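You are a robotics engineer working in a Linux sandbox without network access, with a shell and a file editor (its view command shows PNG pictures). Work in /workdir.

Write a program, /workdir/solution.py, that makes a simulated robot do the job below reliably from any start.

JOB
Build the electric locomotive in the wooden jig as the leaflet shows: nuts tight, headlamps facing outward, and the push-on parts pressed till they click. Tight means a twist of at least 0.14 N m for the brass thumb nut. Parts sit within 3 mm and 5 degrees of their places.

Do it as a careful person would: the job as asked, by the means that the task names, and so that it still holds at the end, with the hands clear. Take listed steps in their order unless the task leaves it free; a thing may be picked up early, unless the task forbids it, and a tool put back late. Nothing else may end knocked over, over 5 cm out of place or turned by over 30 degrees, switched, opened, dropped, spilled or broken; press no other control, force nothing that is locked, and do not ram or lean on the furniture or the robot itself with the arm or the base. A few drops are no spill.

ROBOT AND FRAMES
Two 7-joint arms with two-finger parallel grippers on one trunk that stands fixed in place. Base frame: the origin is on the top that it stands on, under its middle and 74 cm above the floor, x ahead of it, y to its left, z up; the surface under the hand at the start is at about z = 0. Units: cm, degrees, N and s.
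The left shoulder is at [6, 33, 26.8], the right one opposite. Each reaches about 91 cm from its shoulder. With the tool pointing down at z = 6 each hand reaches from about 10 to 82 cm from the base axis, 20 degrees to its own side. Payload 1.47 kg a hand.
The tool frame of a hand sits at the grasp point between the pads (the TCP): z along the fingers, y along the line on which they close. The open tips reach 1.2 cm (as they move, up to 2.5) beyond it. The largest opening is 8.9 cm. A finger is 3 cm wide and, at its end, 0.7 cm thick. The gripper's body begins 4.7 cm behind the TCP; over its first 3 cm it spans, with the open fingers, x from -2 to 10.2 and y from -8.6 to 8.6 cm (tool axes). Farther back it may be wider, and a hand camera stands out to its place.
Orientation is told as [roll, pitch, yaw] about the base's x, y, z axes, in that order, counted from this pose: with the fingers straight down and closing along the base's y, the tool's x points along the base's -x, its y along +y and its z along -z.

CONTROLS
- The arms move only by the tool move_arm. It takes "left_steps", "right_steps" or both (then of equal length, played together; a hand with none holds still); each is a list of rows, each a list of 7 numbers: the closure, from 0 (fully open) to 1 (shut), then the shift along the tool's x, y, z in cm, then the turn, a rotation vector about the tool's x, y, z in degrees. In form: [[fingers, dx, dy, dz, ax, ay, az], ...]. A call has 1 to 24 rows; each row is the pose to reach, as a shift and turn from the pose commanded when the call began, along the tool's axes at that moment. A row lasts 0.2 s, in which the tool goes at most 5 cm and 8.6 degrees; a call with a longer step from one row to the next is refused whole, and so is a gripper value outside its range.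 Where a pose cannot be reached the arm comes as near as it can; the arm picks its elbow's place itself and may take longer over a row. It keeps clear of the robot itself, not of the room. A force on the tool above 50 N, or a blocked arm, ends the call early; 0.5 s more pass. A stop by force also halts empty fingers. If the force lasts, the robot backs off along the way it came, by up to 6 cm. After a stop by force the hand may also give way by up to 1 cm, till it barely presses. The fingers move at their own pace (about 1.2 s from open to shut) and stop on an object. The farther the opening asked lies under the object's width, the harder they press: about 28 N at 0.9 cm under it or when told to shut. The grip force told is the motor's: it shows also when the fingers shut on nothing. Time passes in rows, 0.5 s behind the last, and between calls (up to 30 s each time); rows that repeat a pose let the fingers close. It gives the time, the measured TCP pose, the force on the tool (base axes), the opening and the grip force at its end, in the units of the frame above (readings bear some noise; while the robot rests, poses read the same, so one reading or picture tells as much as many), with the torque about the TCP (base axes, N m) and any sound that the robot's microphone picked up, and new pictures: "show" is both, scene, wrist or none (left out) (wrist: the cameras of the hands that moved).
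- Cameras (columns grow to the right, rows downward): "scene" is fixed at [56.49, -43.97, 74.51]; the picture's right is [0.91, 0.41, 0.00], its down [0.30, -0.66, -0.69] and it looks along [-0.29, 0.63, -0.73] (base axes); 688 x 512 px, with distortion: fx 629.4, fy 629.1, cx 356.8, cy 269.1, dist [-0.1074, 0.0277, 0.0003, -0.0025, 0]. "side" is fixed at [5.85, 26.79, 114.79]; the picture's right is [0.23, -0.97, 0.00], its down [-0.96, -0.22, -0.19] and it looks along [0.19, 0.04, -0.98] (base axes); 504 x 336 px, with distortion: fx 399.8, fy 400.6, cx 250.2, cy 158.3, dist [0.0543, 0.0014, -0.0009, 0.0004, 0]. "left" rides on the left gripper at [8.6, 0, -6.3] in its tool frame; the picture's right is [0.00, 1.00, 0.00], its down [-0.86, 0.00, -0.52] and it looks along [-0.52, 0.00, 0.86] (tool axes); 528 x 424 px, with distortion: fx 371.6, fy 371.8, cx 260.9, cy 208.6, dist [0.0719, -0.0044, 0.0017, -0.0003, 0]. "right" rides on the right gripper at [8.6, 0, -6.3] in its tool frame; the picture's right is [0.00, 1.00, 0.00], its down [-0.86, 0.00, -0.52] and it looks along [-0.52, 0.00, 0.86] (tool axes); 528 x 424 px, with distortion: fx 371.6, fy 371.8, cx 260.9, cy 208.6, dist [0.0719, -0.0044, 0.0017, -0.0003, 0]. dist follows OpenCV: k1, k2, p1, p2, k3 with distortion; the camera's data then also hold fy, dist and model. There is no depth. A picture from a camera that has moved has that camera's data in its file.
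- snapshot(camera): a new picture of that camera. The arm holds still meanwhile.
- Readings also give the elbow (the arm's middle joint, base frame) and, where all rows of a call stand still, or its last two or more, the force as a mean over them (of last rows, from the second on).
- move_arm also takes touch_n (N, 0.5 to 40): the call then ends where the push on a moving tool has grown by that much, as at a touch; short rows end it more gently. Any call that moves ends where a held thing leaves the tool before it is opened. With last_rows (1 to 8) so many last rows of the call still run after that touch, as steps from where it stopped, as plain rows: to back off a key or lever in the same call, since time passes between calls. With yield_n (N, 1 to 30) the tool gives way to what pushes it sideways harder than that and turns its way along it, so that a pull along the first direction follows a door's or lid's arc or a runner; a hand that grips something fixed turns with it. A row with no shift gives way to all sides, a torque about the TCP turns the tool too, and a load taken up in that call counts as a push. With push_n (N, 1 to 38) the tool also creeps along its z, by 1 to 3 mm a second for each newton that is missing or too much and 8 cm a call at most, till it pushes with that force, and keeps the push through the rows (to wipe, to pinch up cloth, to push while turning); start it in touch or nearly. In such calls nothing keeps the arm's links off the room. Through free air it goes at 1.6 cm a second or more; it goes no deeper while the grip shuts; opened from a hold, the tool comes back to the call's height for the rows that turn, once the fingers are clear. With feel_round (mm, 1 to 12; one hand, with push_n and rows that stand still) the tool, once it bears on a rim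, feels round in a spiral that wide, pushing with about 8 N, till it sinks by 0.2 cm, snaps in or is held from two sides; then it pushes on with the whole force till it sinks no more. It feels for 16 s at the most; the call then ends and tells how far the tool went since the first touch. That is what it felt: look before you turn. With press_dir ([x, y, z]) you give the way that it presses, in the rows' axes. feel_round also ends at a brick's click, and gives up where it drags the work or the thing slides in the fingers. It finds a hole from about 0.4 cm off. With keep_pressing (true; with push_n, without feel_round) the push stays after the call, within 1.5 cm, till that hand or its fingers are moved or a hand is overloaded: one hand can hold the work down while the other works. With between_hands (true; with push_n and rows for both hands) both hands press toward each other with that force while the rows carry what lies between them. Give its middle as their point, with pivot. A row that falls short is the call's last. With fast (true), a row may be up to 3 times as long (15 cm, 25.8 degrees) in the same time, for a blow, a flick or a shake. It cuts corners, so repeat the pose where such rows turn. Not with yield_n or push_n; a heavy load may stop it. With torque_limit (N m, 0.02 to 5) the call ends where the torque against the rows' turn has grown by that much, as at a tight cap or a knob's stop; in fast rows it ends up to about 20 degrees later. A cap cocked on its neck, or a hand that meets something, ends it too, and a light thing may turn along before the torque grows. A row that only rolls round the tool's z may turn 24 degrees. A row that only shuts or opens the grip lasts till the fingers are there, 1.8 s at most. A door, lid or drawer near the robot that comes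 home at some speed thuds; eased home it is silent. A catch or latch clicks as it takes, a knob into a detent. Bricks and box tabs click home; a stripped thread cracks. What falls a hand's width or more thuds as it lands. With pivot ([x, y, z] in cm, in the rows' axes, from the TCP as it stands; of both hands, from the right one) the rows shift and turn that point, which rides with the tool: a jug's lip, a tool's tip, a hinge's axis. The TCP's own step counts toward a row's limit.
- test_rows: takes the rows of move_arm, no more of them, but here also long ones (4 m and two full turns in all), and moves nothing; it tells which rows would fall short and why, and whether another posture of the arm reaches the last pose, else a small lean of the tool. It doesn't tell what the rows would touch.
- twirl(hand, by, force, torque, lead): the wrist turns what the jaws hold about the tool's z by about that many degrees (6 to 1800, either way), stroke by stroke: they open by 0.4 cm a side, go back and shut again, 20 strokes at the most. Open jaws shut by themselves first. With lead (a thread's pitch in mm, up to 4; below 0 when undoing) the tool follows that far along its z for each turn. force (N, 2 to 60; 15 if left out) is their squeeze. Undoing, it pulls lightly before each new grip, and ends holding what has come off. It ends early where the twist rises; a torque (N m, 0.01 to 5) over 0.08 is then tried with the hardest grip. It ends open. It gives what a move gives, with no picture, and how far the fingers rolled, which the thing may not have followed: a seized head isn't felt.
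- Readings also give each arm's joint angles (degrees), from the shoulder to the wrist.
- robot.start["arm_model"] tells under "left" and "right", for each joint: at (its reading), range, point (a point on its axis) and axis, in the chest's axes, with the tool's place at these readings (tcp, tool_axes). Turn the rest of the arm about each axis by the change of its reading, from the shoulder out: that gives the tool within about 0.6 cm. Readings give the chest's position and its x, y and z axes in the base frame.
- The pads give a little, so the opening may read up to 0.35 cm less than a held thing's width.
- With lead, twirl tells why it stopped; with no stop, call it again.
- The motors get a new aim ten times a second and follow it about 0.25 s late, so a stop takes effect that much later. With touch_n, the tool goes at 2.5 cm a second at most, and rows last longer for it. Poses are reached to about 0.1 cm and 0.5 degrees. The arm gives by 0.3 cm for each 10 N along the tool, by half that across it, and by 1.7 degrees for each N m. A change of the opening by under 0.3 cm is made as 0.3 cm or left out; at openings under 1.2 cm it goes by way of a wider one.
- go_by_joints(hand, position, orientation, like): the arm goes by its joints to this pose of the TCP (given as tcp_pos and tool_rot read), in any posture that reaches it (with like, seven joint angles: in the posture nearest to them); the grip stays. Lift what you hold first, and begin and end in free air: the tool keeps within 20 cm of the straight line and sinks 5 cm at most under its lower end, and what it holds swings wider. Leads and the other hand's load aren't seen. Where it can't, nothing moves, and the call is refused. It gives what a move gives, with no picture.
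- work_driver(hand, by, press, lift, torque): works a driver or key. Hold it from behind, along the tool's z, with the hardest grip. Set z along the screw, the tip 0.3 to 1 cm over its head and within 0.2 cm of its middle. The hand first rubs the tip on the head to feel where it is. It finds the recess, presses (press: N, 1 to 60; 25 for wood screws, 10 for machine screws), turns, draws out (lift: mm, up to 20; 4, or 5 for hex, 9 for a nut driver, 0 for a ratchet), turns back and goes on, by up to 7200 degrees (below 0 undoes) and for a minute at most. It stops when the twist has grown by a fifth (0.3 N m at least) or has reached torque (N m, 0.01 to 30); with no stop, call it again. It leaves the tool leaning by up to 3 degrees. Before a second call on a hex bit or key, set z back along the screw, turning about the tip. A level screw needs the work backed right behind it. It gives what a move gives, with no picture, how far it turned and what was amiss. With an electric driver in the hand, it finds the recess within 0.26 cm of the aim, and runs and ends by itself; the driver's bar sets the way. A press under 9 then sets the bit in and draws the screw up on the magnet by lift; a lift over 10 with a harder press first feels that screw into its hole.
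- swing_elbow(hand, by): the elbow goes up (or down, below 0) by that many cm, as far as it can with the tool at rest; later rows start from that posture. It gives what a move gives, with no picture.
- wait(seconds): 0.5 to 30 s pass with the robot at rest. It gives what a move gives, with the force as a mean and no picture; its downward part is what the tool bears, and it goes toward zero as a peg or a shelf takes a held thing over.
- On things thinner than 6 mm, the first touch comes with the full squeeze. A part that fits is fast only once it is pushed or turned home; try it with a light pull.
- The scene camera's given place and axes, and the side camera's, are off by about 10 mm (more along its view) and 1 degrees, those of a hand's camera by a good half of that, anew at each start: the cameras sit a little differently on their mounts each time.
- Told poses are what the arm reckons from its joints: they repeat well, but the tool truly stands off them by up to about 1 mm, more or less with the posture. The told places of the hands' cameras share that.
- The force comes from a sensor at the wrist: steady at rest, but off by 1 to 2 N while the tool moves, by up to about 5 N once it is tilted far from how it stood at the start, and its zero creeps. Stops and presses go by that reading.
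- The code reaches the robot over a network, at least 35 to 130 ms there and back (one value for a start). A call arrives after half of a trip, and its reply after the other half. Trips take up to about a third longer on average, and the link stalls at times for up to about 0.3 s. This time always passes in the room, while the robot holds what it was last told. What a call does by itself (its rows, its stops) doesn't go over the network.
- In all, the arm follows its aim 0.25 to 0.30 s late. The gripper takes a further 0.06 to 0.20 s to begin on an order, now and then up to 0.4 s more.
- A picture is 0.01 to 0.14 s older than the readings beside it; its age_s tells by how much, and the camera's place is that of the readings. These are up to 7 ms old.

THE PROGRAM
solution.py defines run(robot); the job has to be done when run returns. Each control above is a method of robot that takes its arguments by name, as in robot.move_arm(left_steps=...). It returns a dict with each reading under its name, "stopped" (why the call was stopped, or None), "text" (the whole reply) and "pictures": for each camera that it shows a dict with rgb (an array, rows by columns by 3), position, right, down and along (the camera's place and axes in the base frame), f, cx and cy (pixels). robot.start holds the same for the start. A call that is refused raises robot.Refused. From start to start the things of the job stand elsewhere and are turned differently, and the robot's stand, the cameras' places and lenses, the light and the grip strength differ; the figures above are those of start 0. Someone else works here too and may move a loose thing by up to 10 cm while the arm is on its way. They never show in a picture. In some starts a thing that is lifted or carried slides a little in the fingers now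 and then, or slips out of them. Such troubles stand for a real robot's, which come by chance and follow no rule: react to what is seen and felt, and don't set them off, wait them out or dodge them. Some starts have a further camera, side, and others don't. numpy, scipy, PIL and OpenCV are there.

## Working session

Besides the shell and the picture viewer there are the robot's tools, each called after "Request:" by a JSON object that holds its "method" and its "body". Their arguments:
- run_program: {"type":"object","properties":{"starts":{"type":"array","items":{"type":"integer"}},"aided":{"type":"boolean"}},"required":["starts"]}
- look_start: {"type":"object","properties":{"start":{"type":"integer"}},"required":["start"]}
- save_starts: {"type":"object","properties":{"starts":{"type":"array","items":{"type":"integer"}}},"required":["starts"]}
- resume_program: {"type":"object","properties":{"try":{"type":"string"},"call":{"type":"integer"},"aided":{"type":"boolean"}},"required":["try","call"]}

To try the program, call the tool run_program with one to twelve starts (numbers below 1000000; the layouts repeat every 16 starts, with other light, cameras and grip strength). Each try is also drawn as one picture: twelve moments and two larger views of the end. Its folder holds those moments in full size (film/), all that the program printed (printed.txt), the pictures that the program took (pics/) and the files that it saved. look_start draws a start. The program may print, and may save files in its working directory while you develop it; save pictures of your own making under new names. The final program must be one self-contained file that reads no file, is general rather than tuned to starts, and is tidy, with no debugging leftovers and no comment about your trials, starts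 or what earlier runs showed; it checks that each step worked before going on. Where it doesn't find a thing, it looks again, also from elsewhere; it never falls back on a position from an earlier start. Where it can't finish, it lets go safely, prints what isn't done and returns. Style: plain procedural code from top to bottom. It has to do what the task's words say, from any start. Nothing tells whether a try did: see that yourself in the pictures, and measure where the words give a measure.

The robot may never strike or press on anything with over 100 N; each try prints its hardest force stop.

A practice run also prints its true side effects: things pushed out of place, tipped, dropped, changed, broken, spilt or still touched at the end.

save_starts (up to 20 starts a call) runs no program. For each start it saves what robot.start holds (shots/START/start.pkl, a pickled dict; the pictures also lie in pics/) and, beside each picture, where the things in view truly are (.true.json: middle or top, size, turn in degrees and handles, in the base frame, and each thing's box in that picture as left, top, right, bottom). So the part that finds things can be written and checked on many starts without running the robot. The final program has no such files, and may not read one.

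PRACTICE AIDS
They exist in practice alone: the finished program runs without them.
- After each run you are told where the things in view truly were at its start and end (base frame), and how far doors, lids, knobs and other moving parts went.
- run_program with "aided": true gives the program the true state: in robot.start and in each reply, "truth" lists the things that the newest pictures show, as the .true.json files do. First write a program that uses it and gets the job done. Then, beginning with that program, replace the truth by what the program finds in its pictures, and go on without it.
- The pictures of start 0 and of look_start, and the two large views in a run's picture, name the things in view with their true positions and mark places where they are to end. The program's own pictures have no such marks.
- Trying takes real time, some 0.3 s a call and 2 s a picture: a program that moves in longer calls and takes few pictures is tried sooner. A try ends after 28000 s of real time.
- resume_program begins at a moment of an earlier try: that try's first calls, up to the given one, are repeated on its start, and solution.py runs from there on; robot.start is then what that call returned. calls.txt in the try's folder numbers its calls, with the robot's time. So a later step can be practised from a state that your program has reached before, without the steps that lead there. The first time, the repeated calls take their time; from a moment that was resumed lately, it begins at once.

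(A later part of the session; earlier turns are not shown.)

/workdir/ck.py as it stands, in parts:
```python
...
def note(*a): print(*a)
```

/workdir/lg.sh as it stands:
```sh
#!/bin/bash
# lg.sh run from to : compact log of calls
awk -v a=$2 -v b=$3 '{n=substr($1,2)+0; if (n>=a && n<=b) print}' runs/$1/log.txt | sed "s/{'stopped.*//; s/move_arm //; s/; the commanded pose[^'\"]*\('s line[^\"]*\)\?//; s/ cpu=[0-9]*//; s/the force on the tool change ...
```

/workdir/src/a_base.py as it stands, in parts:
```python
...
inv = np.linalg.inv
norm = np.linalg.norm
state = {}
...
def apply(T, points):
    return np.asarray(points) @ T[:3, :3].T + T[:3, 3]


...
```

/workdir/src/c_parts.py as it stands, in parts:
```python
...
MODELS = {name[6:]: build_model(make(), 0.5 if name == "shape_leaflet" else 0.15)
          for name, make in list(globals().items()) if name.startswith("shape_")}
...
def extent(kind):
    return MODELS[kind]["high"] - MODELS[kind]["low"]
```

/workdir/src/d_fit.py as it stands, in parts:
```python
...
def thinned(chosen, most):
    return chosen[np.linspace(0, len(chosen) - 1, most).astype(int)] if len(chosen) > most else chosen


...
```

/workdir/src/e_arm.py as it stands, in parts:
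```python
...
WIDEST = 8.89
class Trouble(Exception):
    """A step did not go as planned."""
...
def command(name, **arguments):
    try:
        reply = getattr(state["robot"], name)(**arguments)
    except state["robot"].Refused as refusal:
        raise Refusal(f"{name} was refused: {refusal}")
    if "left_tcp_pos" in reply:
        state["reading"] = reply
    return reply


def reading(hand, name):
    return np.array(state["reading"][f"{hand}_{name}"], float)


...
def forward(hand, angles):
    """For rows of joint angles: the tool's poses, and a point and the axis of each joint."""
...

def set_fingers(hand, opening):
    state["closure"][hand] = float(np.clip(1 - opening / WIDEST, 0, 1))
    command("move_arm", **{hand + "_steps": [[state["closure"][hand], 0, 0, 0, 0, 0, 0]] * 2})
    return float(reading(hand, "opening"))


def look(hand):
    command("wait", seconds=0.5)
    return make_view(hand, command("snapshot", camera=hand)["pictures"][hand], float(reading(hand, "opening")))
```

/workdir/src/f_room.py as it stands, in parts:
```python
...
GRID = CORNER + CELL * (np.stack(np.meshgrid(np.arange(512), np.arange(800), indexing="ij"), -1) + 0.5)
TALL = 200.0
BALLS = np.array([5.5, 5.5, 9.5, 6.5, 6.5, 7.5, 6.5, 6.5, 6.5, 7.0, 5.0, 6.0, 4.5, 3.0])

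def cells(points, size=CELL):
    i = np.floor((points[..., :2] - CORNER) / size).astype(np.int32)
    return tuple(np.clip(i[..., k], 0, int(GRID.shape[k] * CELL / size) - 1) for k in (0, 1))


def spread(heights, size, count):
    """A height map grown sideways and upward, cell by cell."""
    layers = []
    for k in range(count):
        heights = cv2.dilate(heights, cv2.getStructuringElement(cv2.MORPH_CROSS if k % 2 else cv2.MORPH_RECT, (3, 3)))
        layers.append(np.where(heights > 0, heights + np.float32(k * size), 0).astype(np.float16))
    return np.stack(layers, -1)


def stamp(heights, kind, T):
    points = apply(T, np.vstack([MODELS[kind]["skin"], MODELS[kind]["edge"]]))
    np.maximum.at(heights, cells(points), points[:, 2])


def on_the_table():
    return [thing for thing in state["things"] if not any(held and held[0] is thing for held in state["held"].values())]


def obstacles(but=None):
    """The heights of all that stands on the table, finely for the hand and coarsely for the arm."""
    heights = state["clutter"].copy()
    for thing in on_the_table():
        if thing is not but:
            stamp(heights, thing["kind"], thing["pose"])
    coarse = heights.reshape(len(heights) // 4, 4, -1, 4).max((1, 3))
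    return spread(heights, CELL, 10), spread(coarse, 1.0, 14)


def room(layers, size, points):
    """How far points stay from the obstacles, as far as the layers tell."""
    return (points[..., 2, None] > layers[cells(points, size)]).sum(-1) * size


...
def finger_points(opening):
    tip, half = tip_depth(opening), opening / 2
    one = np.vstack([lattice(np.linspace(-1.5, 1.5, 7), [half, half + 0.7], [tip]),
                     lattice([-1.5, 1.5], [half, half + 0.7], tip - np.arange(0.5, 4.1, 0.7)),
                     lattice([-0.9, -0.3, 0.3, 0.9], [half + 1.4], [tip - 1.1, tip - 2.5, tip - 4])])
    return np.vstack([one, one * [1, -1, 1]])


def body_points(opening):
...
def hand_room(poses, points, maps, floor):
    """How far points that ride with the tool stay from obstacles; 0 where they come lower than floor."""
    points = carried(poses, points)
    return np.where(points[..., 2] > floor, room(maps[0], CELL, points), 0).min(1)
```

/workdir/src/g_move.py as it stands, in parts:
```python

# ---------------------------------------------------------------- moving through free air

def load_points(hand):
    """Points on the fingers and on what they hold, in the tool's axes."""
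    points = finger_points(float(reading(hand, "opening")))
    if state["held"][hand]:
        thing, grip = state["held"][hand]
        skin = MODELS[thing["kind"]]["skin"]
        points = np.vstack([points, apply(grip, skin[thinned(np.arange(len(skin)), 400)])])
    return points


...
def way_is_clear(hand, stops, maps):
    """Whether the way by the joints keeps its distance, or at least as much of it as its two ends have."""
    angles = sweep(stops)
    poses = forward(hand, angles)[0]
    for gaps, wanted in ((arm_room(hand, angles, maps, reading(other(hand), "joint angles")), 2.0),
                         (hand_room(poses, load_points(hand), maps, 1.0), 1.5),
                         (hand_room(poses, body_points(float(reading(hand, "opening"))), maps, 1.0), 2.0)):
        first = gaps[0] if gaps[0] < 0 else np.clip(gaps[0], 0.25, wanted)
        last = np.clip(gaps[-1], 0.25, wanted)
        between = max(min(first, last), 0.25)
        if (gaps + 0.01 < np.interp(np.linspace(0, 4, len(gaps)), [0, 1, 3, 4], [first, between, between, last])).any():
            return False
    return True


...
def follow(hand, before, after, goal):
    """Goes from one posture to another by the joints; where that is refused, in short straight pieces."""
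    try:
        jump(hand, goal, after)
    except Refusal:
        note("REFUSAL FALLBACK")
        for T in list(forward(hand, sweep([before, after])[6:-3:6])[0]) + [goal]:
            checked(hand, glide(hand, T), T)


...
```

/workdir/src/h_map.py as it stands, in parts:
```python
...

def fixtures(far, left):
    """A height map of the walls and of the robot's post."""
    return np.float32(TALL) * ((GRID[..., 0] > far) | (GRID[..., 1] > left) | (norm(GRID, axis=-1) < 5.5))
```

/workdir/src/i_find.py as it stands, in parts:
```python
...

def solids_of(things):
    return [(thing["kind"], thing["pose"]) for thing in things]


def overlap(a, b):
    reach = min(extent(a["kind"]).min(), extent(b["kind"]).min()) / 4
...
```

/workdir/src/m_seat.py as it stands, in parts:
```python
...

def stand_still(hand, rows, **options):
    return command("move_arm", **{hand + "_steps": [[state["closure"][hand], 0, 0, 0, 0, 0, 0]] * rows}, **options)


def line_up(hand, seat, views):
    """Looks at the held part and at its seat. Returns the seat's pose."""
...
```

View /workdir/start0/pics/000_scene.png

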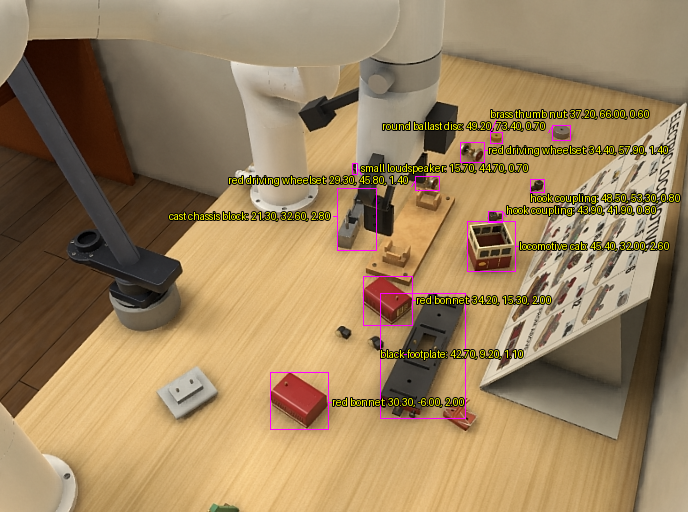

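View /workdir/v/leaf_all.png

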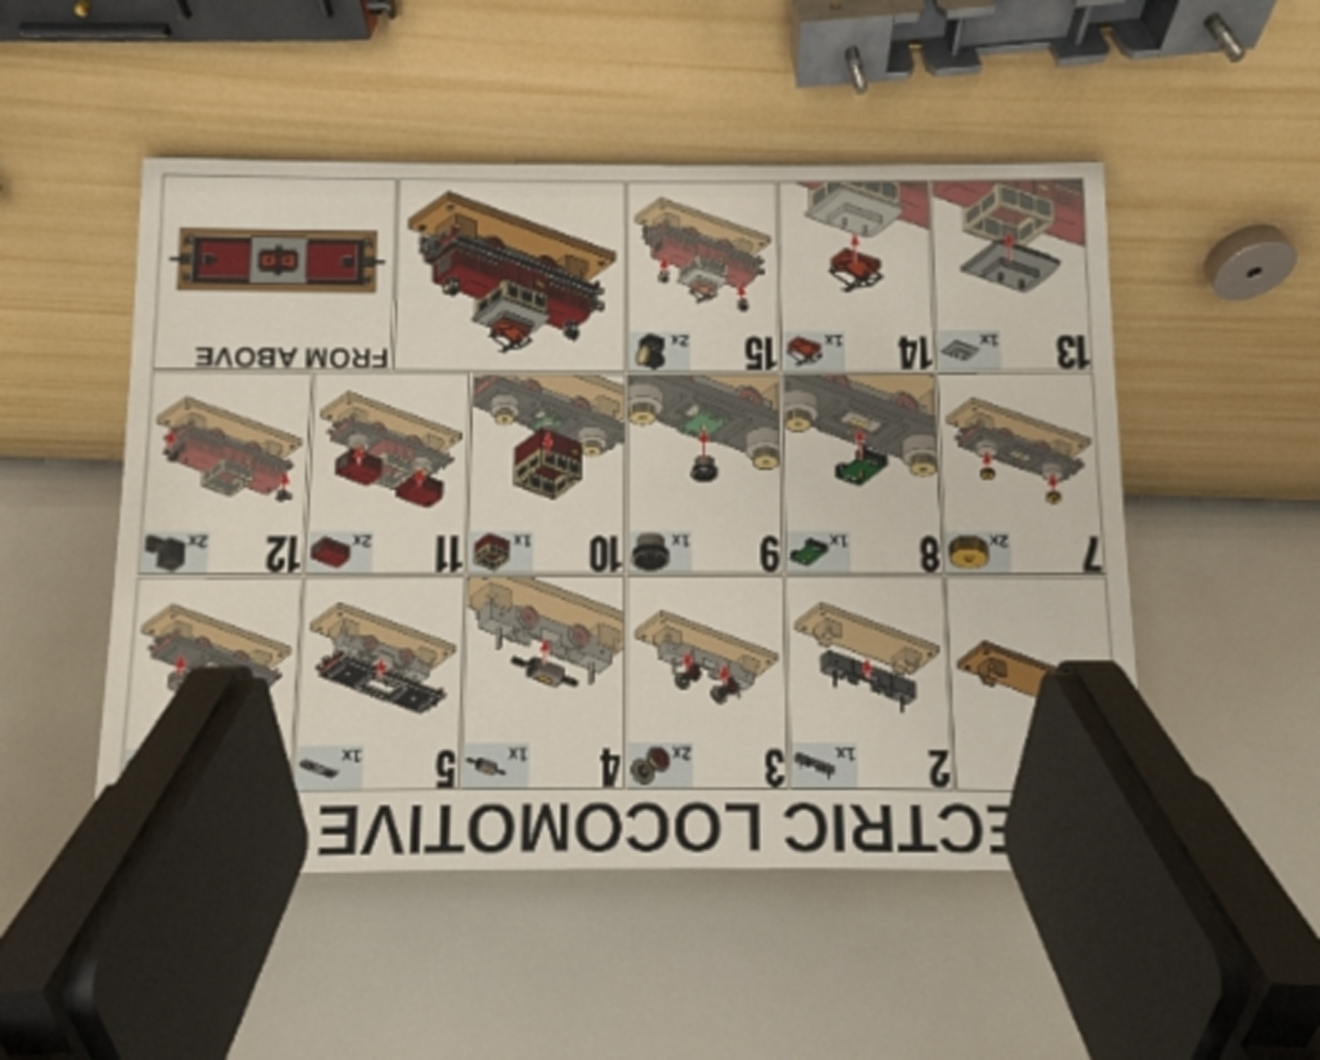

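```bash
cd /workdir; grep -E "PLAN|SEATED|TROUBLE|CRASH|\] touch|pushed|felt|pressed|top touch" runs/018_start12/log.txt | awk '{n=substr($1,2)+0; if(n>660) print}' | cut -c1-130 | head -110; grep -h "feel_round" runs/018_start12/log.txt | sed 's/.*q \[[^]]*\]//' | cut -c1-600 | head -8
```

```text
[661 t=1306 cpu=38] pushed bonnet 19 [-0.1  -0.05 -0.09  0.17  0.39 -0.36]
[669 t=1318 cpu=38] top touch bonnet [ 0.04  0.01 -0.54  0.06  0.21  0.16]
[670 t=1320 cpu=38] pressed bonnet 6 [ 0.09  0.04 -0.49 -0.04  0.61  0.17]
[671 t=1322 cpu=38] pressed bonnet 10 [-0.16 -0.09  0.11  0.06  0.21  0.16]
[672 t=1324 cpu=38] pressed bonnet 14 [-0.12 -0.09  0.15 -0.04  0.01  0.16]
[673 t=1326 cpu=38] pressed bonnet 18 [-0.11 -0.09  0.16 -0.33 -0.29  0.16]
[674 t=1329 cpu=38] pressed bonnet 22 [-0.11 -0.09  0.16 -0.33 -0.29  0.16]
[675 t=1331 cpu=38] pressed bonnet 27 [-0.09 -0.09  0.19 -0.13 -0.39  0.06]
[676 t=1333 cpu=38] pressed bonnet 33 [-0.1  -0.1   0.2  -0.33 -0.19  0.06]
[682 t=1341 cpu=38] SEATED bonnet 0.73 [ 0.1   0.03 -0.    0.71 -1.15  0.05]
[682 t=1341 cpu=39] PLAN bonnet left 0.0 True [22.76 -6.56 -0.01] [31.88  6.13  5.76]
[709 t=1375 cpu=40] touch bonnet [ 0.33  0.06  4.94  0.19  0.09 -0.  ]
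[712 t=1378 cpu=40] pushed bonnet [0.38 0.08 4.91 0.19 0.09 0.1 ]
[713 t=1386 cpu=40] felt bonnet [ 1.04 -0.03  3.76  0.4  -1.41  0.31]
[714 t=1388 cpu=40] pushed bonnet 7 [ 1.18  0.    3.62  0.4  -1.61  0.31]
[715 t=1391 cpu=40] pushed bonnet 10 [ 1.23  0.02  3.56  0.3  -1.11  0.31]
[716 t=1393 cpu=40] pushed bonnet 13 [ 1.27  0.04  3.55  0.3  -1.11  0.31]
[717 t=1395 cpu=40] pushed bonnet 16 [ 1.29  0.03  3.54  0.4  -1.21  0.41]
[718 t=1397 cpu=40] pushed bonnet 19 [ 1.31  0.05  3.52  0.5  -1.31  0.31]
[726 t=1411 cpu=40] top touch bonnet [ 0.04  0.05  0.25  0.01 -0.21 -0.  ]
[727 t=1413 cpu=40] pressed bonnet 6 [-0.01  0.08  0.92 -0.09 -0.51 -0.  ]
[728 t=1415 cpu=40] pressed bonnet 10 [-0.01  0.08  0.92 -0.19 -0.61 -0.  ]
[729 t=1418 cpu=40] pressed bonnet 14 [-0.01  0.09  0.92  0.01 -0.81 -0.  ]
[730 t=1420 cpu=40] pressed bonnet 18 [-0.    0.08  0.92 -0.19 -0.91 -0.01]
[731 t=1422 cpu=40] pressed bonnet 22 [ 0.01  0.08  0.93 -0.29 -1.11 -0.01]
[732 t=1424 cpu=40] pressed bonnet 27 [ 0.01  0.09  0.93 -0.09 -1.21 -0.01]
[733 t=1426 cpu=40] pressed bonnet 33 [ 0.01  0.08  0.93 -0.19 -1.21 -0.01]
[739 t=1434 cpu=41] SEATED bonnet 0.13 [-0.07 -0.1   0.73 -0.65 -2.59 -0.44]
[739 t=1434 cpu=42] PLAN coupling right 9.0 False [24.76 12.96 -0.  ] [19.88  0.48  0.  ]
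[764 t=1471 cpu=43] PLAN coupling left 0.7 True [19.88  0.48  0.  ] [32.12  1.15  4.52]
[791 t=1506 cpu=45] touch coupling [ 0.17  0.05  1.72 -0.04 -0.12  0.05]
[794 t=1508 cpu=45] pushed coupling [ 0.24  0.07  1.72  0.06 -0.32  0.06]
[795 t=1526 cpu=45] felt coupling [ 0.33 -0.04  1.52  0.26 -0.62 -1.24]
[796 t=1528 cpu=45] pushed coupling 7 [ 0.33 -0.12  1.52  0.37 -0.52 -0.24]
[797 t=1530 cpu=45] pushed coupling 10 [ 0.4  -0.01  1.48  0.47 -0.71 -0.24]
[798 t=1532 cpu=45] pushed coupling 13 [ 0.47 -0.    1.47  0.17 -0.62 -0.24]
[799 t=1534 cpu=45] pushed coupling 16 [ 0.56 -0.04  1.45  0.27 -0.82 -0.24]
[800 t=1537 cpu=45] pushed coupling 19 [ 0.57 -0.04  1.44  0.37 -1.02 -0.24]
[808 t=1549 cpu=45] top touch coupling [ 0.09 -0.04 -0.33  0.16 -0.08 -0.25]
[809 t=1552 cpu=45] pressed coupling 6 [ 0.1  -0.06 -0.3  -0.04  0.52 -0.36]
[810 t=1554 cpu=45] pressed coupling 10 [ 0.11 -0.09 -0.29  0.06  0.72 -0.36]
[811 t=1556 cpu=45] pressed coupling 14 [ 0.09 -0.12 -0.24 -0.14  1.92  0.04]
[812 t=1558 cpu=45] pressed coupling 18 [ 0.05 -0.13 -0.2  -0.14  3.32  0.03]
[813 t=1560 cpu=45] pressed coupling 22 [-0.05 -0.13 -0.15 -0.16  5.52  0.32]
[814 t=1563 cpu=45] pressed coupling 27 [-0.13 -0.14 -0.06 -0.16  7.52  0.31]
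[815 t=1565 cpu=45] pressed coupling 33 [-0.15 -0.17 -0.05 -0.38  8.52  0.52]
[821 t=1573 cpu=45] SEATED coupling 0.21 [ 0.05 -0.08 -0.15 -0.54 -0.04 -0.16]
[821 t=1573 cpu=45] PLAN coupling left 3.7 True [45.76 27.62 -0.01] [32.25 22.6   4.8 ]
[845 t=1606 cpu=47] touch coupling [-0.06 -0.04  0.13  0.    0.2   0.03]
[848 t=1609 cpu=47] pushed coupling [-0.02 -0.01  0.13  0.    0.3   0.03]
[849 t=1611 cpu=47] pushed coupling 7 [-0.02 -0.02  0.13 -0.2   0.4   0.03]
[850 t=1613 cpu=47] pushed coupling 10 [-0.02 -0.03  0.13 -0.3   0.4   0.13]
[851 t=1616 cpu=47] pushed coupling 13 [-0.03 -0.04  0.13 -0.4   0.6   0.13]
[852 t=1618 cpu=47] pushed coupling 16 [-0.02 -0.04  0.14 -0.3   0.7   0.03]
[853 t=1620 cpu=47] pushed coupling 19 [-0.02 -0.06  0.13 -0.4   0.9   0.14]
[861 t=1632 cpu=47] top touch coupling [ 0.02 -0.02 -0.16 -0.4   0.1  -0.13]
[862 t=1634 cpu=47] pressed coupling 6 [ 0.03 -0.06 -0.18 -0.1   0.   -0.03]
[863 t=1636 cpu=47] pressed coupling 10 [ 0.03 -0.05 -0.17 -0.    0.3  -0.13]
[864 t=1639 cpu=47] pressed coupling 14 [ 0.   -0.06 -0.17  0.2   0.9  -0.03]
[865 t=1641 cpu=47] pressed coupling 18 [-0.01 -0.06 -0.16  0.39  1.2   0.36]
[866 t=1643 cpu=47] pressed coupling 22 [-0.06 -0.09 -0.12  0.19  1.7   0.47]
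[867 t=1645 cpu=47] pressed coupling 27 [-0.21 -0.08 -0.01  0.49  3.    0.46]
[868 t=1648 cpu=47] pressed coupling 33 [-0.46 -0.11  0.19  0.16  5.1   0.77]
[874 t=1656 cpu=47] SEATED coupling 0.87 [ 0.02 -0.01 -0.02 -0.38  0.36  0.37]
[874 t=1656 cpu=48] PLAN roof left 1.3 True [ 23.78 -26.21   0.02] [32.06 12.12 10.3 ]
[896 t=1688 cpu=49] touch roof [ 0.03  0.02  0.36  0.08 -0.05  0.25]
[899 t=1691 cpu=49] pushed roof [-0.05 -0.02  0.07  0.18 -0.05  0.25]
[900 t=1693 cpu=49] pushed roof 7 [-0.04 -0.04  0.06  0.18  0.15  0.25]
[901 t=1695 cpu=49] pushed roof 10 [-0.04 -0.04  0.07  0.38  0.05  0.15]
[902 t=1697 cpu=49] pushed roof 13 [-0.02 -0.03  0.05  0.28  0.15  0.15]
[903 t=1700 cpu=49] pushed roof 16 [-0.02 -0.04  0.05  0.38  0.15  0.15]
[904 t=1702 cpu=49] pushed roof 19 [-0.01 -0.03  0.04  0.48 -0.05  0.15]
[912 t=1714 cpu=49] top touch roof [-0.04 -0.01 -0.21 -0.38 -0.05 -0.15]
[913 t=1716 cpu=49] pressed roof 6 [-0.09  0.04 -0.19 -0.58 -0.05 -0.15]
[914 t=1719 cpu=49] pressed roof 10 [-0.11  0.06 -0.16 -0.38  0.45 -0.15]
[915 t=1721 cpu=49] pressed roof 14 [-0.11  0.06 -0.15 -0.38  0.35 -0.15]
[916 t=1723 cpu=49] pressed roof 18 [-0.1   0.08 -0.15 -0.28  0.25 -0.15]
[917 t=1725 cpu=49] pressed roof 22 [-0.09  0.06 -0.07 -0.08  0.45 -0.15]
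[923 t=1733 cpu=49] SEATED roof 0.71 [ 0.    0.   -0.    0.06  0.01 -0.07]
[923 t=1733 cpu=50] PLAN pantograph right 1.2 True [ 59.85 -15.13  -0.03] [32.15 11.99 12.4 ]
[937 t=1756 cpu=51] TROUBLE the pantograph is not in the hand as it should be
[951 t=1777 cpu=53] PLAN pantograph right 7.6 False [ 60.29 -14.95  -0.01] [43.88 -0.38  0.  ]
[963 t=1792 cpu=54] TROUBLE the pantograph is not in the hand as it should be
[977 t=1813 cpu=56] PLAN pantograph right 7.6 False [ 60.48 -14.73  -0.02] [43.88 -0.38  0.  ]
[989 t=1828 cpu=56] TROUBLE the pantograph is not in the hand as it should be
[1005 t=1852 cpu=60] PLAN pantograph right 7.5 False [ 60.29 -14.87  -0.01] [43.88 -0.38  0.  ]
[1017 t=1868 cpu=60] TROUBLE the pantograph is not in the hand as it should be
[1031 t=1889 cpu=63] PLAN pantograph right 7.6 False [ 61.01 -14.41  -0.01] [43.88 -0.38  0.  ]
[1043 t=1904 cpu=63] TROUBLE the pantograph is not in the hand as it should be
[1059 t=1927 cpu=67] PLAN pantograph right 7.6 False [ 61.05 -14.36  -0.01] [43.88 -0.38  0.  ]
[1071 t=1942 cpu=67] TROUBLE the pantograph is not in the hand as it should be
[1087 t=1968 cpu=71] PLAN pantograph right 7.6 False [ 60.89 -14.48  -0.01] [43.88 -0.38  0.  ]
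[1099 t=1983 cpu=71] TROUBLE the pantograph is not in the hand as it should be
[1115 t=2007 cpu=75] PLAN pantograph right 7.6 False [ 60.9  -14.48  -0.01] [43.88 -0.38  0.  ]
[1127 t=2023 cpu=76] TROUBLE the pantograph is not in the hand as it should be
[1143 t=2048 cpu=82] PLAN lamp left 10.8 False [ 28.53 -17.71   0.65] [ 28.38 -16.66   0.  ]
[1168 t=2089 cpu=83] PLAN lamp left 0.0 True [ 28.38 -16.66   0.  ] [32.14  3.87  9.09]
[1190 t=2116 cpu=85] touch lamp [-0.03  0.08 -0.35  0.04 -0.02  0.39]
[1193 t=2119 cpu=85] pushed lamp [-0.03  0.1  -1.04 -0.06  0.08  0.39]
[1194 t=2122 cpu=85] pushed lamp 7 [-0.04  0.1  -1.03  0.14 -0.02  0.39]
[1195 t=2124 cpu=85] pushed lamp 10 [-0.03  0.1  -1.03  0.15 -0.12  0.39]
[1196 t=2126 cpu=85] pushed lamp 13 [-0.03  0.1  -1.05 -0.16  0.27  0.39]
[1197 t=2128 cpu=85] pushed lamp 16 [-0.03  0.1  -1.05 -0.16  0.17  0.39]
[1198 t=2130 cpu=85] pushed lamp 19 [-0.03  0.11 -1.05 -0.06  0.08  0.39]
[1206 t=2142 cpu=85] top touch lamp [ 0.03 -0.02  0.29 -0.06  0.22  0.11]
[1207 t=2144 cpu=85] pressed lamp 6 [0.02 0.02 2.26 0.04 0.22 0.11]
[1208 t=2147 cpu=85] pressed lamp 10 [ 0.04 -0.01  2.79  0.04 -0.28  0.12]
[1209 t=2149 cpu=85] pressed lamp 14 [ 0.07 -0.01  2.81  0.04 -0.98  0.12]
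[1210 t=2151 cpu=85] pressed lamp 18 [ 0.12 -0.03  2.83 -0.26 -1.58 -0.18]
[1211 t=2153 cpu=85] pressed lamp 22 [ 0.17 -0.03  2.85 -0.16 -2.68 -0.17]
 ['the left tool went since the first touch: [-0.17, 0.24, -0.06]'] {'the left tool went since the first touch': [-0.17, 0.24, -0.06]}
 ['the right tool went since the first touch: [0.07, -0.21, -2.4]', 'stopped in row 8 (right hand): it sank and bears again, or is held from two sides; the commanded pose is now the measured one'] {'stopped': 'stopped in row 8 (right hand): it sank and bears again, or is held from two sides; the commanded pose is now the measured one', 'the right tool went since the first touch': [0.07, -0.21, -2.4], 'stopped in row 8 (right hand)': 'it sank and bears again, or is held from two sides; the commanded pose is now the measured one'}
 ['the right tool went since the first touch: [-0.14, -0.17, -0.6]', 'stopped in row 8 (right hand): it sank and bears again, or is held from two sides; the commanded pose is now the measured one'] {'stopped': 'stopped in row 8 (right hand): it sank and bears again, or is held from two sides; the commanded pose is now the measured one', 'the right tool went since the first touch': [-0.14, -0.17, -0.6], 'stopped in row 8 (right hand)': 'it sank and bears again, or is held from two sides; the commanded pose is now the measured one'}
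 ['the right tool went since the first touch: [0.07, -0.05, -0.48]', 'stopped in row 8 (right hand): it sank and bears again, or is held from two sides; the commanded pose is now the measured one'] {'stopped': 'stopped in row 8 (right hand): it sank and bears again, or is held from two sides; the commanded pose is now the measured one', 'the right tool went since the first touch': [0.07, -0.05, -0.48], 'stopped in row 8 (right hand)': 'it sank and bears again, or is held from two sides; the commanded pose is now the measured one'}
 ['the left tool went since the first touch: [-0.13, -0.57, -1.14]', 'stopped in row 8 (left hand): it sank and bears again, or is held from two sides; the commanded pose is now the measured one'] {'stopped': 'stopped in row 8 (left hand): it sank and bears again, or is held from two sides; the commanded pose is now the measured one', 'the left tool went since the first touch': [-0.13, -0.57, -1.14], 'stopped in row 8 (left hand)': 'it sank and bears again, or is held from two sides; the commanded pose is now the measured one'}
 ['the left tool went since the first touch: [-0.12, -0.1, -0.17]'] {'the left tool went since the first touch': [-0.12, -0.1, -0.17]}
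 ['the right tool went since the first touch: [-0.03, -0.36, -0.57]', 'stopped in row 8 (right hand): it sank and bears again, or is held from two sides; the commanded pose is now the measured one'] {'stopped': 'stopped in row 8 (right hand): it sank and bears again, or is held from two sides; the commanded pose is now the measured one', 'the right tool went since the first touch': [-0.03, -0.36, -0.57], 'stopped in row 8 (right hand)': 'it sank and bears again, or is held from two sides; the commanded pose is now the measured one'}
```

```bash
cd /workdir; W=260 ./lg.sh 018_start12 505 533 | grep -v "view\|snapshot"; grep -n "snap'" runs/018_start12/log.txt | cut -c1-100; W=230 ./lg.sh 018_start12 1225 1300 | grep -E "touch|push|press|felt|SEATED|grip"
```

```text
[505 t=1047] grip board 0.68 [-0.   -0.01  0.   -0.05  0.    0.04]
[505 t=1047] assembly 0.52 [ 0.   -0.01  0.01 -0.1   0.22  0.23] [32.09 11.91  0.13]
[505 t=1047] host footplate 0.43 [ 0.   -0.02 -0.    0.    0.   -0.05]
[506 t=1048]   > l (2, [1.0, -0.04, -0.03, 0.35, -0.0, -0.0, -0.0]) {'touch_n': 3.0} tcp [32.27, 11.92, 9.64] [0.1, -0.3, 179.9] F [-0.8, -0.3, -0.1] M [0.02, -0.14, 0.01] w 2.6 26.9   
[507 t=1050]   > l (9, [1.0, -0.05, -0.03, 1.22, -0.0, -0.0, -0.0]) {'touch_n': 2.5} tcp [32.14, 11.91, 9.17] [0.0, -0.2, 179.9] F [-1.1, -0.1, 0.4] M [0.03, -0.16, 0.01] w 2.6 26.7  ["stopped in row 6: TOUCH"] 
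[507 t=1050] touch board [-0.02  0.06  0.45 -0.23 -0.38 -0.24]
[510 t=1053]   > l (6, [1.0, 0.0, 0.0, 0.0, 0.0, 0.0, 0.0]) {'push_n': 4, 'yield_n': 1} tcp [32.16, 11.92, 9.16] [0.2, 0.0, 179.9] F [-0.1, -0.6, 3.1] M [0.03, -0.2, 0.0] w 2.6 26.8   
[510 t=1053] pushed board [-0.02  0.03  0.44 -0.44 -0.18 -0.24]
[511 t=1055]   > l (8, [1.0, 0.0, 0.0, 0.0, 0.0, 0.0, 0.0]) {'push_n': 7, 'yield_n': 1} tcp [32.16, 11.91, 9.16] [0.2, 0.0, 179.9] F [-1.1, 0.4, 5.6] M [0.03, -0.17, 0.0] w 2.6 27.0   
[511 t=1055] pushed board 7 [-0.03  0.03  0.44 -0.44 -0.18 -0.24]
[512 t=1058]   > l (8, [1.0, 0.0, 0.0, 0.0, 0.0, 0.0, 0.0]) {'push_n': 10, 'yield_n': 1} tcp [32.16, 11.91, 9.16] [0.3, 0.0, 179.9] F [-1.4, 0.9, 11.4] M [0.09, -0.14, 0.0] w 2.6 26.7   
[512 t=1058] pushed board 10 [-0.04  0.03  0.44 -0.44 -0.08 -0.24]
[513 t=1060]   > l (8, [1.0, 0.0, 0.0, 0.0, 0.0, 0.0, 0.0]) {'push_n': 13, 'yield_n': 1} tcp [32.16, 11.92, 9.16] [0.4, 0.0, 179.9] F [-1.7, -0.4, 12.9] M [0.03, -0.06, 0.01] w 2.6 26.9   
[513 t=1060] pushed board 13 [-0.03  0.03  0.44 -0.44  0.02 -0.24]
[514 t=1062]   > l (8, [1.0, 0.0, 0.0, 0.0, 0.0, 0.0, 0.0]) {'push_n': 16, 'yield_n': 1} tcp [32.16, 11.93, 9.16] [0.5, 0.1, 179.9] F [0.0, -1.0, 13.8] M [0.01, -0.04, 0.0] w 2.6 27.5   
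[514 t=1062] pushed board 16 [-0.03  0.02  0.44 -0.54  0.12 -0.24]
[515 t=1064]   > l (8, [1.0, 0.0, 0.0, 0.0, 0.0, 0.0, 0.0]) {'push_n': 19, 'yield_n': 1} tcp [32.16, 11.92, 9.16] [0.5, 0.1, 179.9] F [-2.0, 0.2, 18.9] M [0.1, 0.01, 0.0] w 2.6 27.3   
[515 t=1064] pushed board 19 [-0.04  0.02  0.44 -0.54  0.12 -0.24]
[516 t=1066]   > l (8, [1.0, 0.0, 0.0, 0.0, 0.0, 0.0, 0.0]) {'push_n': 1, 'yield_n': 1} tcp [31.96, 12.13, 9.14] [0.7, 0.6, -180.0] F [-0.3, -0.8, 0.1] M [0.01, -0.15, 0.02] w 2.6 27.2   
[519 t=1069]   > l (2, [0.64, 0.0, 0.0, 0.0, 0.0, 0.0, 0.0])  tcp [31.95, 12.13, 9.13] [0.7, 0.6, 180.0] F [-1.0, -0.2, -0.1] M [0.01, -0.16, 0.01] w 3.25 0.0   
[520 t=1070]   > l (5, [0.64, 0.05, 0.06, -5.0, -0.0, 0.0, 0.0])  tcp [31.88, 12.13, 14.11] [0.7, 0.7, -180.0] F [-0.8, -0.4, -0.4] M [0.04, -0.14, 0.01] w 3.25 0.1   
[521 t=1072]   > l (2, [0.89, 0.0, 0.0, 0.0, 0.0, 0.0, 0.0])  tcp [31.88, 12.13, 14.1] [0.7, 0.7, 180.0] F [-1.0, -0.3, -0.2] M [0.03, -0.16, 0.01] w 1.04 0.1   
[522 t=1074]   > l (8, [0.89, 0.29, 0.14, 3.49, 0.32, -1.14, -0.15]) {'touch_n': 3.0} tcp [32.23, 11.94, 10.6] [0.2, -0.1, -180.0] F [-1.0, -0.2, -0.1] M [0.02, -0.17, 0.01] w 1.04 0.0   
[523 t=1077]   > l (10, [0.89, -0.02, -0.01, 1.49, -0.0, -0.0, -0.0]) {'touch_n': 2.5} tcp [32.24, 11.96, 9.42] [0.3, 0.0, 180.0] F [-1.0, -0.2, 0.5] M [0.03, -0.15, 0.01] w 1.04 0.1  ["stopped in row 10: TOUCH"] 
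[523 t=1077] top touch board [ 0.03 -0.01 -0.01  0.08  0.44  0.14]
[524 t=1079]   > l (8, [0.89, 0.0, 0.0, 0.0, 0.0, 0.0, 0.0]) {'push_n': 6, 'yield_n': 1} tcp [32.28, 11.93, 9.39] [0.1, -0.2, -179.8] F [-1.4, 0.2, 5.9] M [0.07, -0.16, 0.02] w 1.04 0.2   
[524 t=1079] pressed board 6 [ 0.07  0.02  0.02  0.28  0.24 -0.06]
[525 t=1081]   > l (8, [0.89, 0.0, 0.0, 0.0, 0.0, 0.0, 0.0]) {'push_n': 10, 'yield_n': 1} tcp [32.27, 11.93, 9.38] [0.2, 0.0, -179.8] F [-0.7, 0.1, 9.2] M [0.06, -0.16, 0.02] w 1.04 0.2   
[525 t=1081] pressed board 10 [ 0.06  0.02  0.03  0.18  0.44 -0.06]
[526 t=1083]   > l (8, [0.89, 0.0, 0.0, 0.0, 0.0, 0.0, 0.0]) {'push_n': 14, 'yield_n': 1} tcp [32.28, 11.92, 9.36] [0.4, 0.0, -179.8] F [-1.9, -0.4, 13.2] M [0.04, -0.11, 0.01] w 1.04 0.6   
[526 t=1083] pressed board 14 [ 0.07  0.03  0.05 -0.02  0.44 -0.06]
[527 t=1086]   > l (8, [0.89, 0.0, 0.0, 0.0, 0.0, 0.0, 0.0]) {'push_n': 18, 'yield_n': 1} tcp [32.25, 11.95, 9.24] [0.4, 0.0, -179.8] F [-2.1, 0.1, 17.2] M [0.06, -0.17, 0.02] w 1.04 0.7  ['heard: snap'] {'heard': 'snap'}
[527 t=1086] pressed board 18 [ 0.04 -0.    0.17 -0.02  0.44 -0.06]
[528 t=1088]   > l (8, [0.89, 0.0, 0.0, 0.0, 0.0, 0.0, 0.0]) {'push_n': 1, 'yield_n': 1} tcp [32.0, 12.12, 9.31] [0.0, -0.6, -179.8] F [-1.1, -0.2, 1.1] M [0.03, -0.15, 0.0] w 1.04 0.2   
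[529 t=1089]   > l (2, [0.83, 0.0, 0.0, 0.0, 0.0, 0.0, 0.0])  tcp [32.01, 12.13, 9.32] [0.0, -0.6, -179.8] F [-0.7, 0.2, 0.5] M [0.03, -0.15, 0.02] w 1.51 0.1   
[530 t=1091]   > l (5, [0.83, -0.04, 0.0, -4.0, -0.0, -0.0, 0.0])  tcp [31.94, 12.16, 13.28] [0.0, -0.5, -179.8] F [-0.8, -0.3, -0.1] M [0.03, -0.12, 0.01] w 1.57 0.1   
[531 t=1092]   > l (2, [0.33, 0.0, 0.0, 0.0, 0.0, 0.0, 0.0])  tcp [31.94, 12.16, 13.26] [0.0, -0.6, -179.8] F [-0.9, -0.3, -0.1] M [0.03, -0.14, 0.0] w 5.96 0.1   
[533 t=1094] assembly 0.61 [ 0.03  0.03 -0.02 -0.26 -0.04  0.06] [32.09 11.94  0.11]
[533 t=1094] host footplate 0.45 [ 0.01  0.01 -0.   -0.   -0.    0.02]
[533 t=1094] SEATED board 0.81 [ 0.01  0.06 -0.08 -1.01 -0.77 -0.53]
[533 t=1094] PLAN speaker right 0.8 True [21.26 16.03  0.  ] [32.13 11.97  6.91]
347:[527 t=1086 cpu=31]   > move_arm l (8, [0.89, 0.0, 0.0, 0.0, 0.0, 0.0, 0.0]) {'push_n': 18, 'yie
400:[567 t=1155 cpu=34]   > move_arm r (8, [1.0, 0.0, 0.0, 0.0, 0.0, 0.0, 0.0]) {'push_n': 16, 'yiel
871:[917 t=1725 cpu=49]   > move_arm l (8, [0.89, 0.0, 0.0, 0.0, 0.0, 0.0, 0.0]) {'push_n': 22, 'yie
1294:[1311 t=2301 cpu=94]   > move_arm r (8, [1.0, 0.0, 0.0, 0.0, 0.0, 0.0, 0.0]) {'push_n': 13, 'yi
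[1228 t=2183]   > r (14, [0.62, -0.03, -0.09, 4.02, -0.0, 0.0, 0.0]) {'touch_n': 3.0} tcp [50.9, -30.54, 2.81] [0.0, -0.1, -56.1] F [-0.6, 0.4, -0.8] M [-0.06, -0.12, 0.05] w 3.39 0.1   
[1233 t=2187] grip lamp 0.64 [-0.02  0.   -0.    0.    0.84 -0.  ]
[1237 t=2194] grip lamp 0.75 [-0.03 -0.03  0.   -0.01  0.08  4.66]
[1238 t=2198]   > r (15, [1.0, 0.25, 0.01, 2.9, 0.02, -4.74, -0.01]) {'touch_n': 2.0} tcp [51.09, -31.09, 2.86] [-0.3, -4.3, 78.5] F [-0.4, 0.1, -0.4] M [-0.02, -0.1, 0.05] w 2.04 26.9  ["stopped in row 15: TOUCH"] 
[1250 t=2220]   > l (14, [0.67, -3.48, -0.01, 1.96, 0.0, -0.0, 0.0]) {'touch_n': 3.0} tcp [49.34, -30.51, 2.67] [0.2, 60.2, 169.8] F [-0.4, 0.5, 0.9] M [-0.06, -0.05, -0.05] w 2.97 0.0   
[1255 t=2224] grip lamp 0.58 [ 0.13  0.07 -0.04 -0.    0.07  0.13]
[1267 t=2236] grip lamp 0.61 [ 0.02 -0.13 -0.02 -2.42  0.16  0.13]
[1268 t=2240]   > l (15, [1.0, 1.36, -0.03, 2.45, 0.05, 2.43, 0.07]) {'touch_n': 2.0} tcp [51.2, -28.72, 3.41] [0.3, -27.8, -90.3] F [-1.1, 0.3, 1.0] M [-0.05, -0.18, 0.09] w 1.48 26.7  ["stopped in row 15: TOUCH"] 
[1287 t=2267]   > r (14, [0.71, 0.02, 0.04, 4.01, -0.0, 0.0, -0.0]) {'touch_n': 3.0} tcp [51.24, -30.34, 2.69] [-0.1, -0.2, -179.8] F [-0.8, 0.5, -0.6] M [-0.08, -0.13, 0.06] w 2.6 0.1   
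[1292 t=2271] grip lamp 0.7 [ 0.    0.09  0.   -0.    0.   -0.65]
[1298 t=2278] grip lamp 0.73 [ 0.02 -0.01 -0.   -0.01 -0.   -0.41]
[1300 t=2283]   > r (10, [1.0, 0.02, 0.1, 4.55, -0.0, 0.0, -0.0]) {'touch_n': 3.0} tcp [31.94, 20.72, 12.84] [-0.3, -1.3, -89.6] F [-0.6, 0.2, -0.8] M [-0.06, -0.1, 0.05] w 1.23 27.1   
```

```bash
cd /workdir; cat runs/01[2-8]*/log.txt | grep -o "stopped in row [0-9]*[^'\"]*" | sed 's/[0-9]\+/N/g' | cut -c1-170 | sort | uniq -c | sort -rn | head -20; grep -h "left the tool" runs/01[2-8]*/log.txt | cut -c1-300 | head -5; grep -h "twirl" runs/018*/log.txt | sed 's/.*q \[[^]]*\]//' | cut -c1-420 | grep -v "^\[.*twirled" | head -4; grep -ho "heard: [a-z ]*" runs/*/log.txt | sort | uniq -c; cat src/k0.py | head -5; free -m
```

```text
     60 stopped in row N (right hand): the force on the tool changed by as much as was asked; the commanded pose now lies on the row
     54 stopped in row N (left hand): the force on the tool changed by as much as was asked; the commanded pose now lies on the row
     38 stopped in row N (right hand)
     29 stopped in row N (left hand)
     16 stopped in row N (right hand): it sank and bears again, or is held from two sides; the commanded pose is now the measured one
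      3 stopped in row N (left hand): the held thing left the tool; the commanded pose is now the measured one
      2 stopped in row N (left hand): it sank and bears again, or is held from two sides; the commanded pose is now the measured one
[281 t=439 cpu=6]   > move_arm l (5, [0.89, 0.0, -0.01, -4.0, -0.0, 0.0, 0.0])  tcp [31.83, 12.19, 11.33] [-0.3, -0.2, -180.0] F [-0.5, 0.3, -0.1] M [-0.03, -0.07, 0.0] w 0.92 0.0 q [38, -16, 2, 154, 0, 42, 39] ['stopped in row 3 (left hand): the held thing left the tool; the commanded pose is now t
<run_path>.Trouble: the left arm stopped on its way: stopped in row 3 (left hand): the held thing left the tool; the commanded pose is now the measured one
 ['fingers rolled: 1210.0', 'strokes: 7'] {'fingers rolled': 1210.0, 'strokes': 7}
 ['fingers rolled: 910.0', 'strokes: 6'] {'fingers rolled': 910.0, 'strokes': 6}
 ['fingers rolled: 51.0', 'strokes: 2', 'stopped: the twist at the wrist rose to the torque asked for'] {'stopped': 'the twist at the wrist rose to the torque asked for', 'fingers rolled': 51.0, 'strokes': 2}
 ['fingers rolled: 1100.0', 'strokes: 7'] {'fingers rolled': 1100.0, 'strokes': 7}
      5 heard: snap
import numpy as np, cv2, pickle, time
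from scipy.spatial.transform import Rotation
DOWN=np.diag([-1.,1,-1])
S={}
def pose(p=(0,0,0),R=None):
               total        used        free      shared  buff/cache   available
Mem:            3984         267        3805          13          72        3717
Swap:              0           0           0
```

```bash
cd /workdir; mkdir -p old && cp -r src old/src_ctx5 && mv src/k0.py old/
python - <<'EOF'
import re
def sub(path, old, new, count=1):
    s=open(path).read()
    assert old in s, (path, old)
    open(path,'w').write(s.replace(old,new,count))

# ---- arm
sub('src/e_arm.py','''        state["reading"] = reply
    return reply
''','''        state["reading"] = reply
    state["clicks"] += "snap" in str(reply.get("heard"))
    if state["held"] and "left the tool" in str(reply.get("stopped")):
        raise Trouble(f"the {state['held']['thing']['kind']} slipped out of the fingers")
    return reply
''')
sub('src/e_arm.py','''def look(hand):''','''def stand_still(hand, rows, **options):
    return command("move_arm", **{hand + "_steps": [[state["closure"][hand], 0, 0, 0, 0, 0, 0]] * rows}, **options)


def look(hand):''')
s=open('src/e_arm.py').read()
a=s.index('def set_fingers'); b=s.index('def stand_still'); c=s.index('def look')
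s=s[:a]+s[b:c]+'''def set_fingers(hand, opening):
    state["closure"][hand] = float(np.clip(1 - opening / WIDEST, 0, 1))
    stand_still(hand, 2)


def opening_of(hand):
    return float(reading(hand, "opening"))


'''+s[c:].replace('float(reading(hand, "opening"))','opening_of(hand)')
open('src/e_arm.py','w').write(s)

# ---- room
sub('src/f_room.py','TALL = 200.0\n','')
sub('src/f_room.py','heights + np.float32(k * size), 0)','heights + np.float32(k * size), -99)')
sub('src/f_room.py','''    return [thing for thing in state["things"] if not any(held and held[0] is thing for held in state["held"].values())]


def obstacles(but=None):''','''    return [thing for thing in state["things"] if not (state["held"] and state["held"]["thing"] is thing)]


def solids_of(things):
    return [(thing["kind"], thing["pose"]) for thing in things]


def obstacles(but=None, planned=()):''')
sub('src/f_room.py','''    for thing in on_the_table():
        if thing is not but:
            stamp(heights, thing["kind"], thing["pose"])
''','''    for kind, T in solids_of(thing for thing in on_the_table() if thing is not but) + list(planned):
        stamp(heights, kind, T)
''')
sub('src/f_room.py','''def room(layers, size, points):
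    """How far points stay from the obstacles, as far as the layers tell."""
    return (points[..., 2, None] > layers[cells(points, size)]).sum(-1) * size
''','''def fixed_room(points):
    """How far points stay from the walls, the leaflet and the post between the arms."""
    x, y, z = np.moveaxis(points, -1, 0)
    far, left = state["walls"]
    stand = MODELS["leaflet"]
    leaflet = (apply(inv(state["leaflet"]), points) @ stand["normals"].T - stand["levels"]).max(-1) - 0.5
    foot = np.maximum(np.hypot(np.clip(np.abs(x) - 2.5, 0, None), y) - 6.5, z - 11)
    return np.minimum.reduce([far - x, left - y, leaflet, np.hypot(x, y) - 2.5, foot])


def room(layers, size, points):
    """How far points stay from all obstacles, as far as the layers tell."""
    return np.minimum((points[..., 2, None] > layers[cells(points, size)]).sum(-1) * size, fixed_room(points).clip(0))
''')
sub('src/i_find.py','''def solids_of(things):
    return [(thing["kind"], thing["pose"]) for thing in things]


''','')

# ---- move
sub('src/g_move.py','''    points = finger_points(float(reading(hand, "opening")))
    if state["held"][hand]:
        thing, grip = state["held"][hand]
        skin = MODELS[thing["kind"]]["skin"]
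        points = np.vstack([points, apply(grip, skin[thinned(np.arange(len(skin)), 400)])])
    return points
''','''    points, held = finger_points(opening_of(hand)), state["held"]
    if held and held["hand"] == hand:
        points = np.vstack([points, apply(held["grip"], thinned(MODELS[held["thing"]["kind"]]["skin"], 400))])
    return points
''')
sub('src/g_move.py','''    poses = forward(hand, angles)[0]
    for gaps''','''    poses = forward(hand, angles)[0]
    floor = TALLEST_PART + 0.2 if norm(poses[:, :2, 3] - poses[0, :2, 3], axis=1).max() > 14 else 1.0
    for gaps''')
sub('src/g_move.py','hand_room(poses, load_points(hand), maps, 1.0), 1.5','hand_room(poses, load_points(hand), maps, floor), 1.5')
sub('src/g_move.py','body_points(float(reading(hand, "opening"))), maps, 1.0), 2.0','body_points(opening_of(hand)), maps, floor), 2.0')
sub('src/g_move.py','''moving through free air

''','''moving through free air

TALLEST_PART = extent("chassis")[2]


''')
sub('src/g_move.py','''        note("REFUSAL FALLBACK")
''','')

# ---- map
s=open('src/h_map.py').read()
s=s[:s.index('\n\ndef fixtures')]
open('src/h_map.py','w').write(s)
EOF
tail -5 src/h_map.py; grep -n "fixtures\|\"unknown\"\|\"clutter\"" src/*.py
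```

```text
def find_walls(views):
    """How far ahead and to the left the table is known to reach."""
    top = largest_patch(tally(views, FLOOR)[1] > 0)
    return FLOOR[top.sum(1) > 24, 0, 0].max(initial=55) - 0.5, FLOOR[0, top.sum(0) > 24, 1].max(initial=50) - 0.5
src/f_room.py:40:    heights = state["clutter"].copy()
src/j_survey.py:28:    return (fixtures(*state["walls"]) == 0) & (GRID[..., 0] > -8) & (reach > 7) & (reach < 84)
src/j_survey.py:42:    state["unknown"] = np.where(seen, heights, state["unknown"])
src/j_survey.py:45:    state["clutter"] = np.maximum.reduce([fixtures(*state["walls"]), cv2.dilate(stand, np.ones((4, 4))), state["unknown"]])
src/j_survey.py:60:    state["clutter"] = fixtures(*find_walls(views))
src/n_job.py:8:                 held=dict.fromkeys(HANDS), zoom=dict.fromkeys(HANDS, 1.0), clutter=fixtures(60, 56))
```

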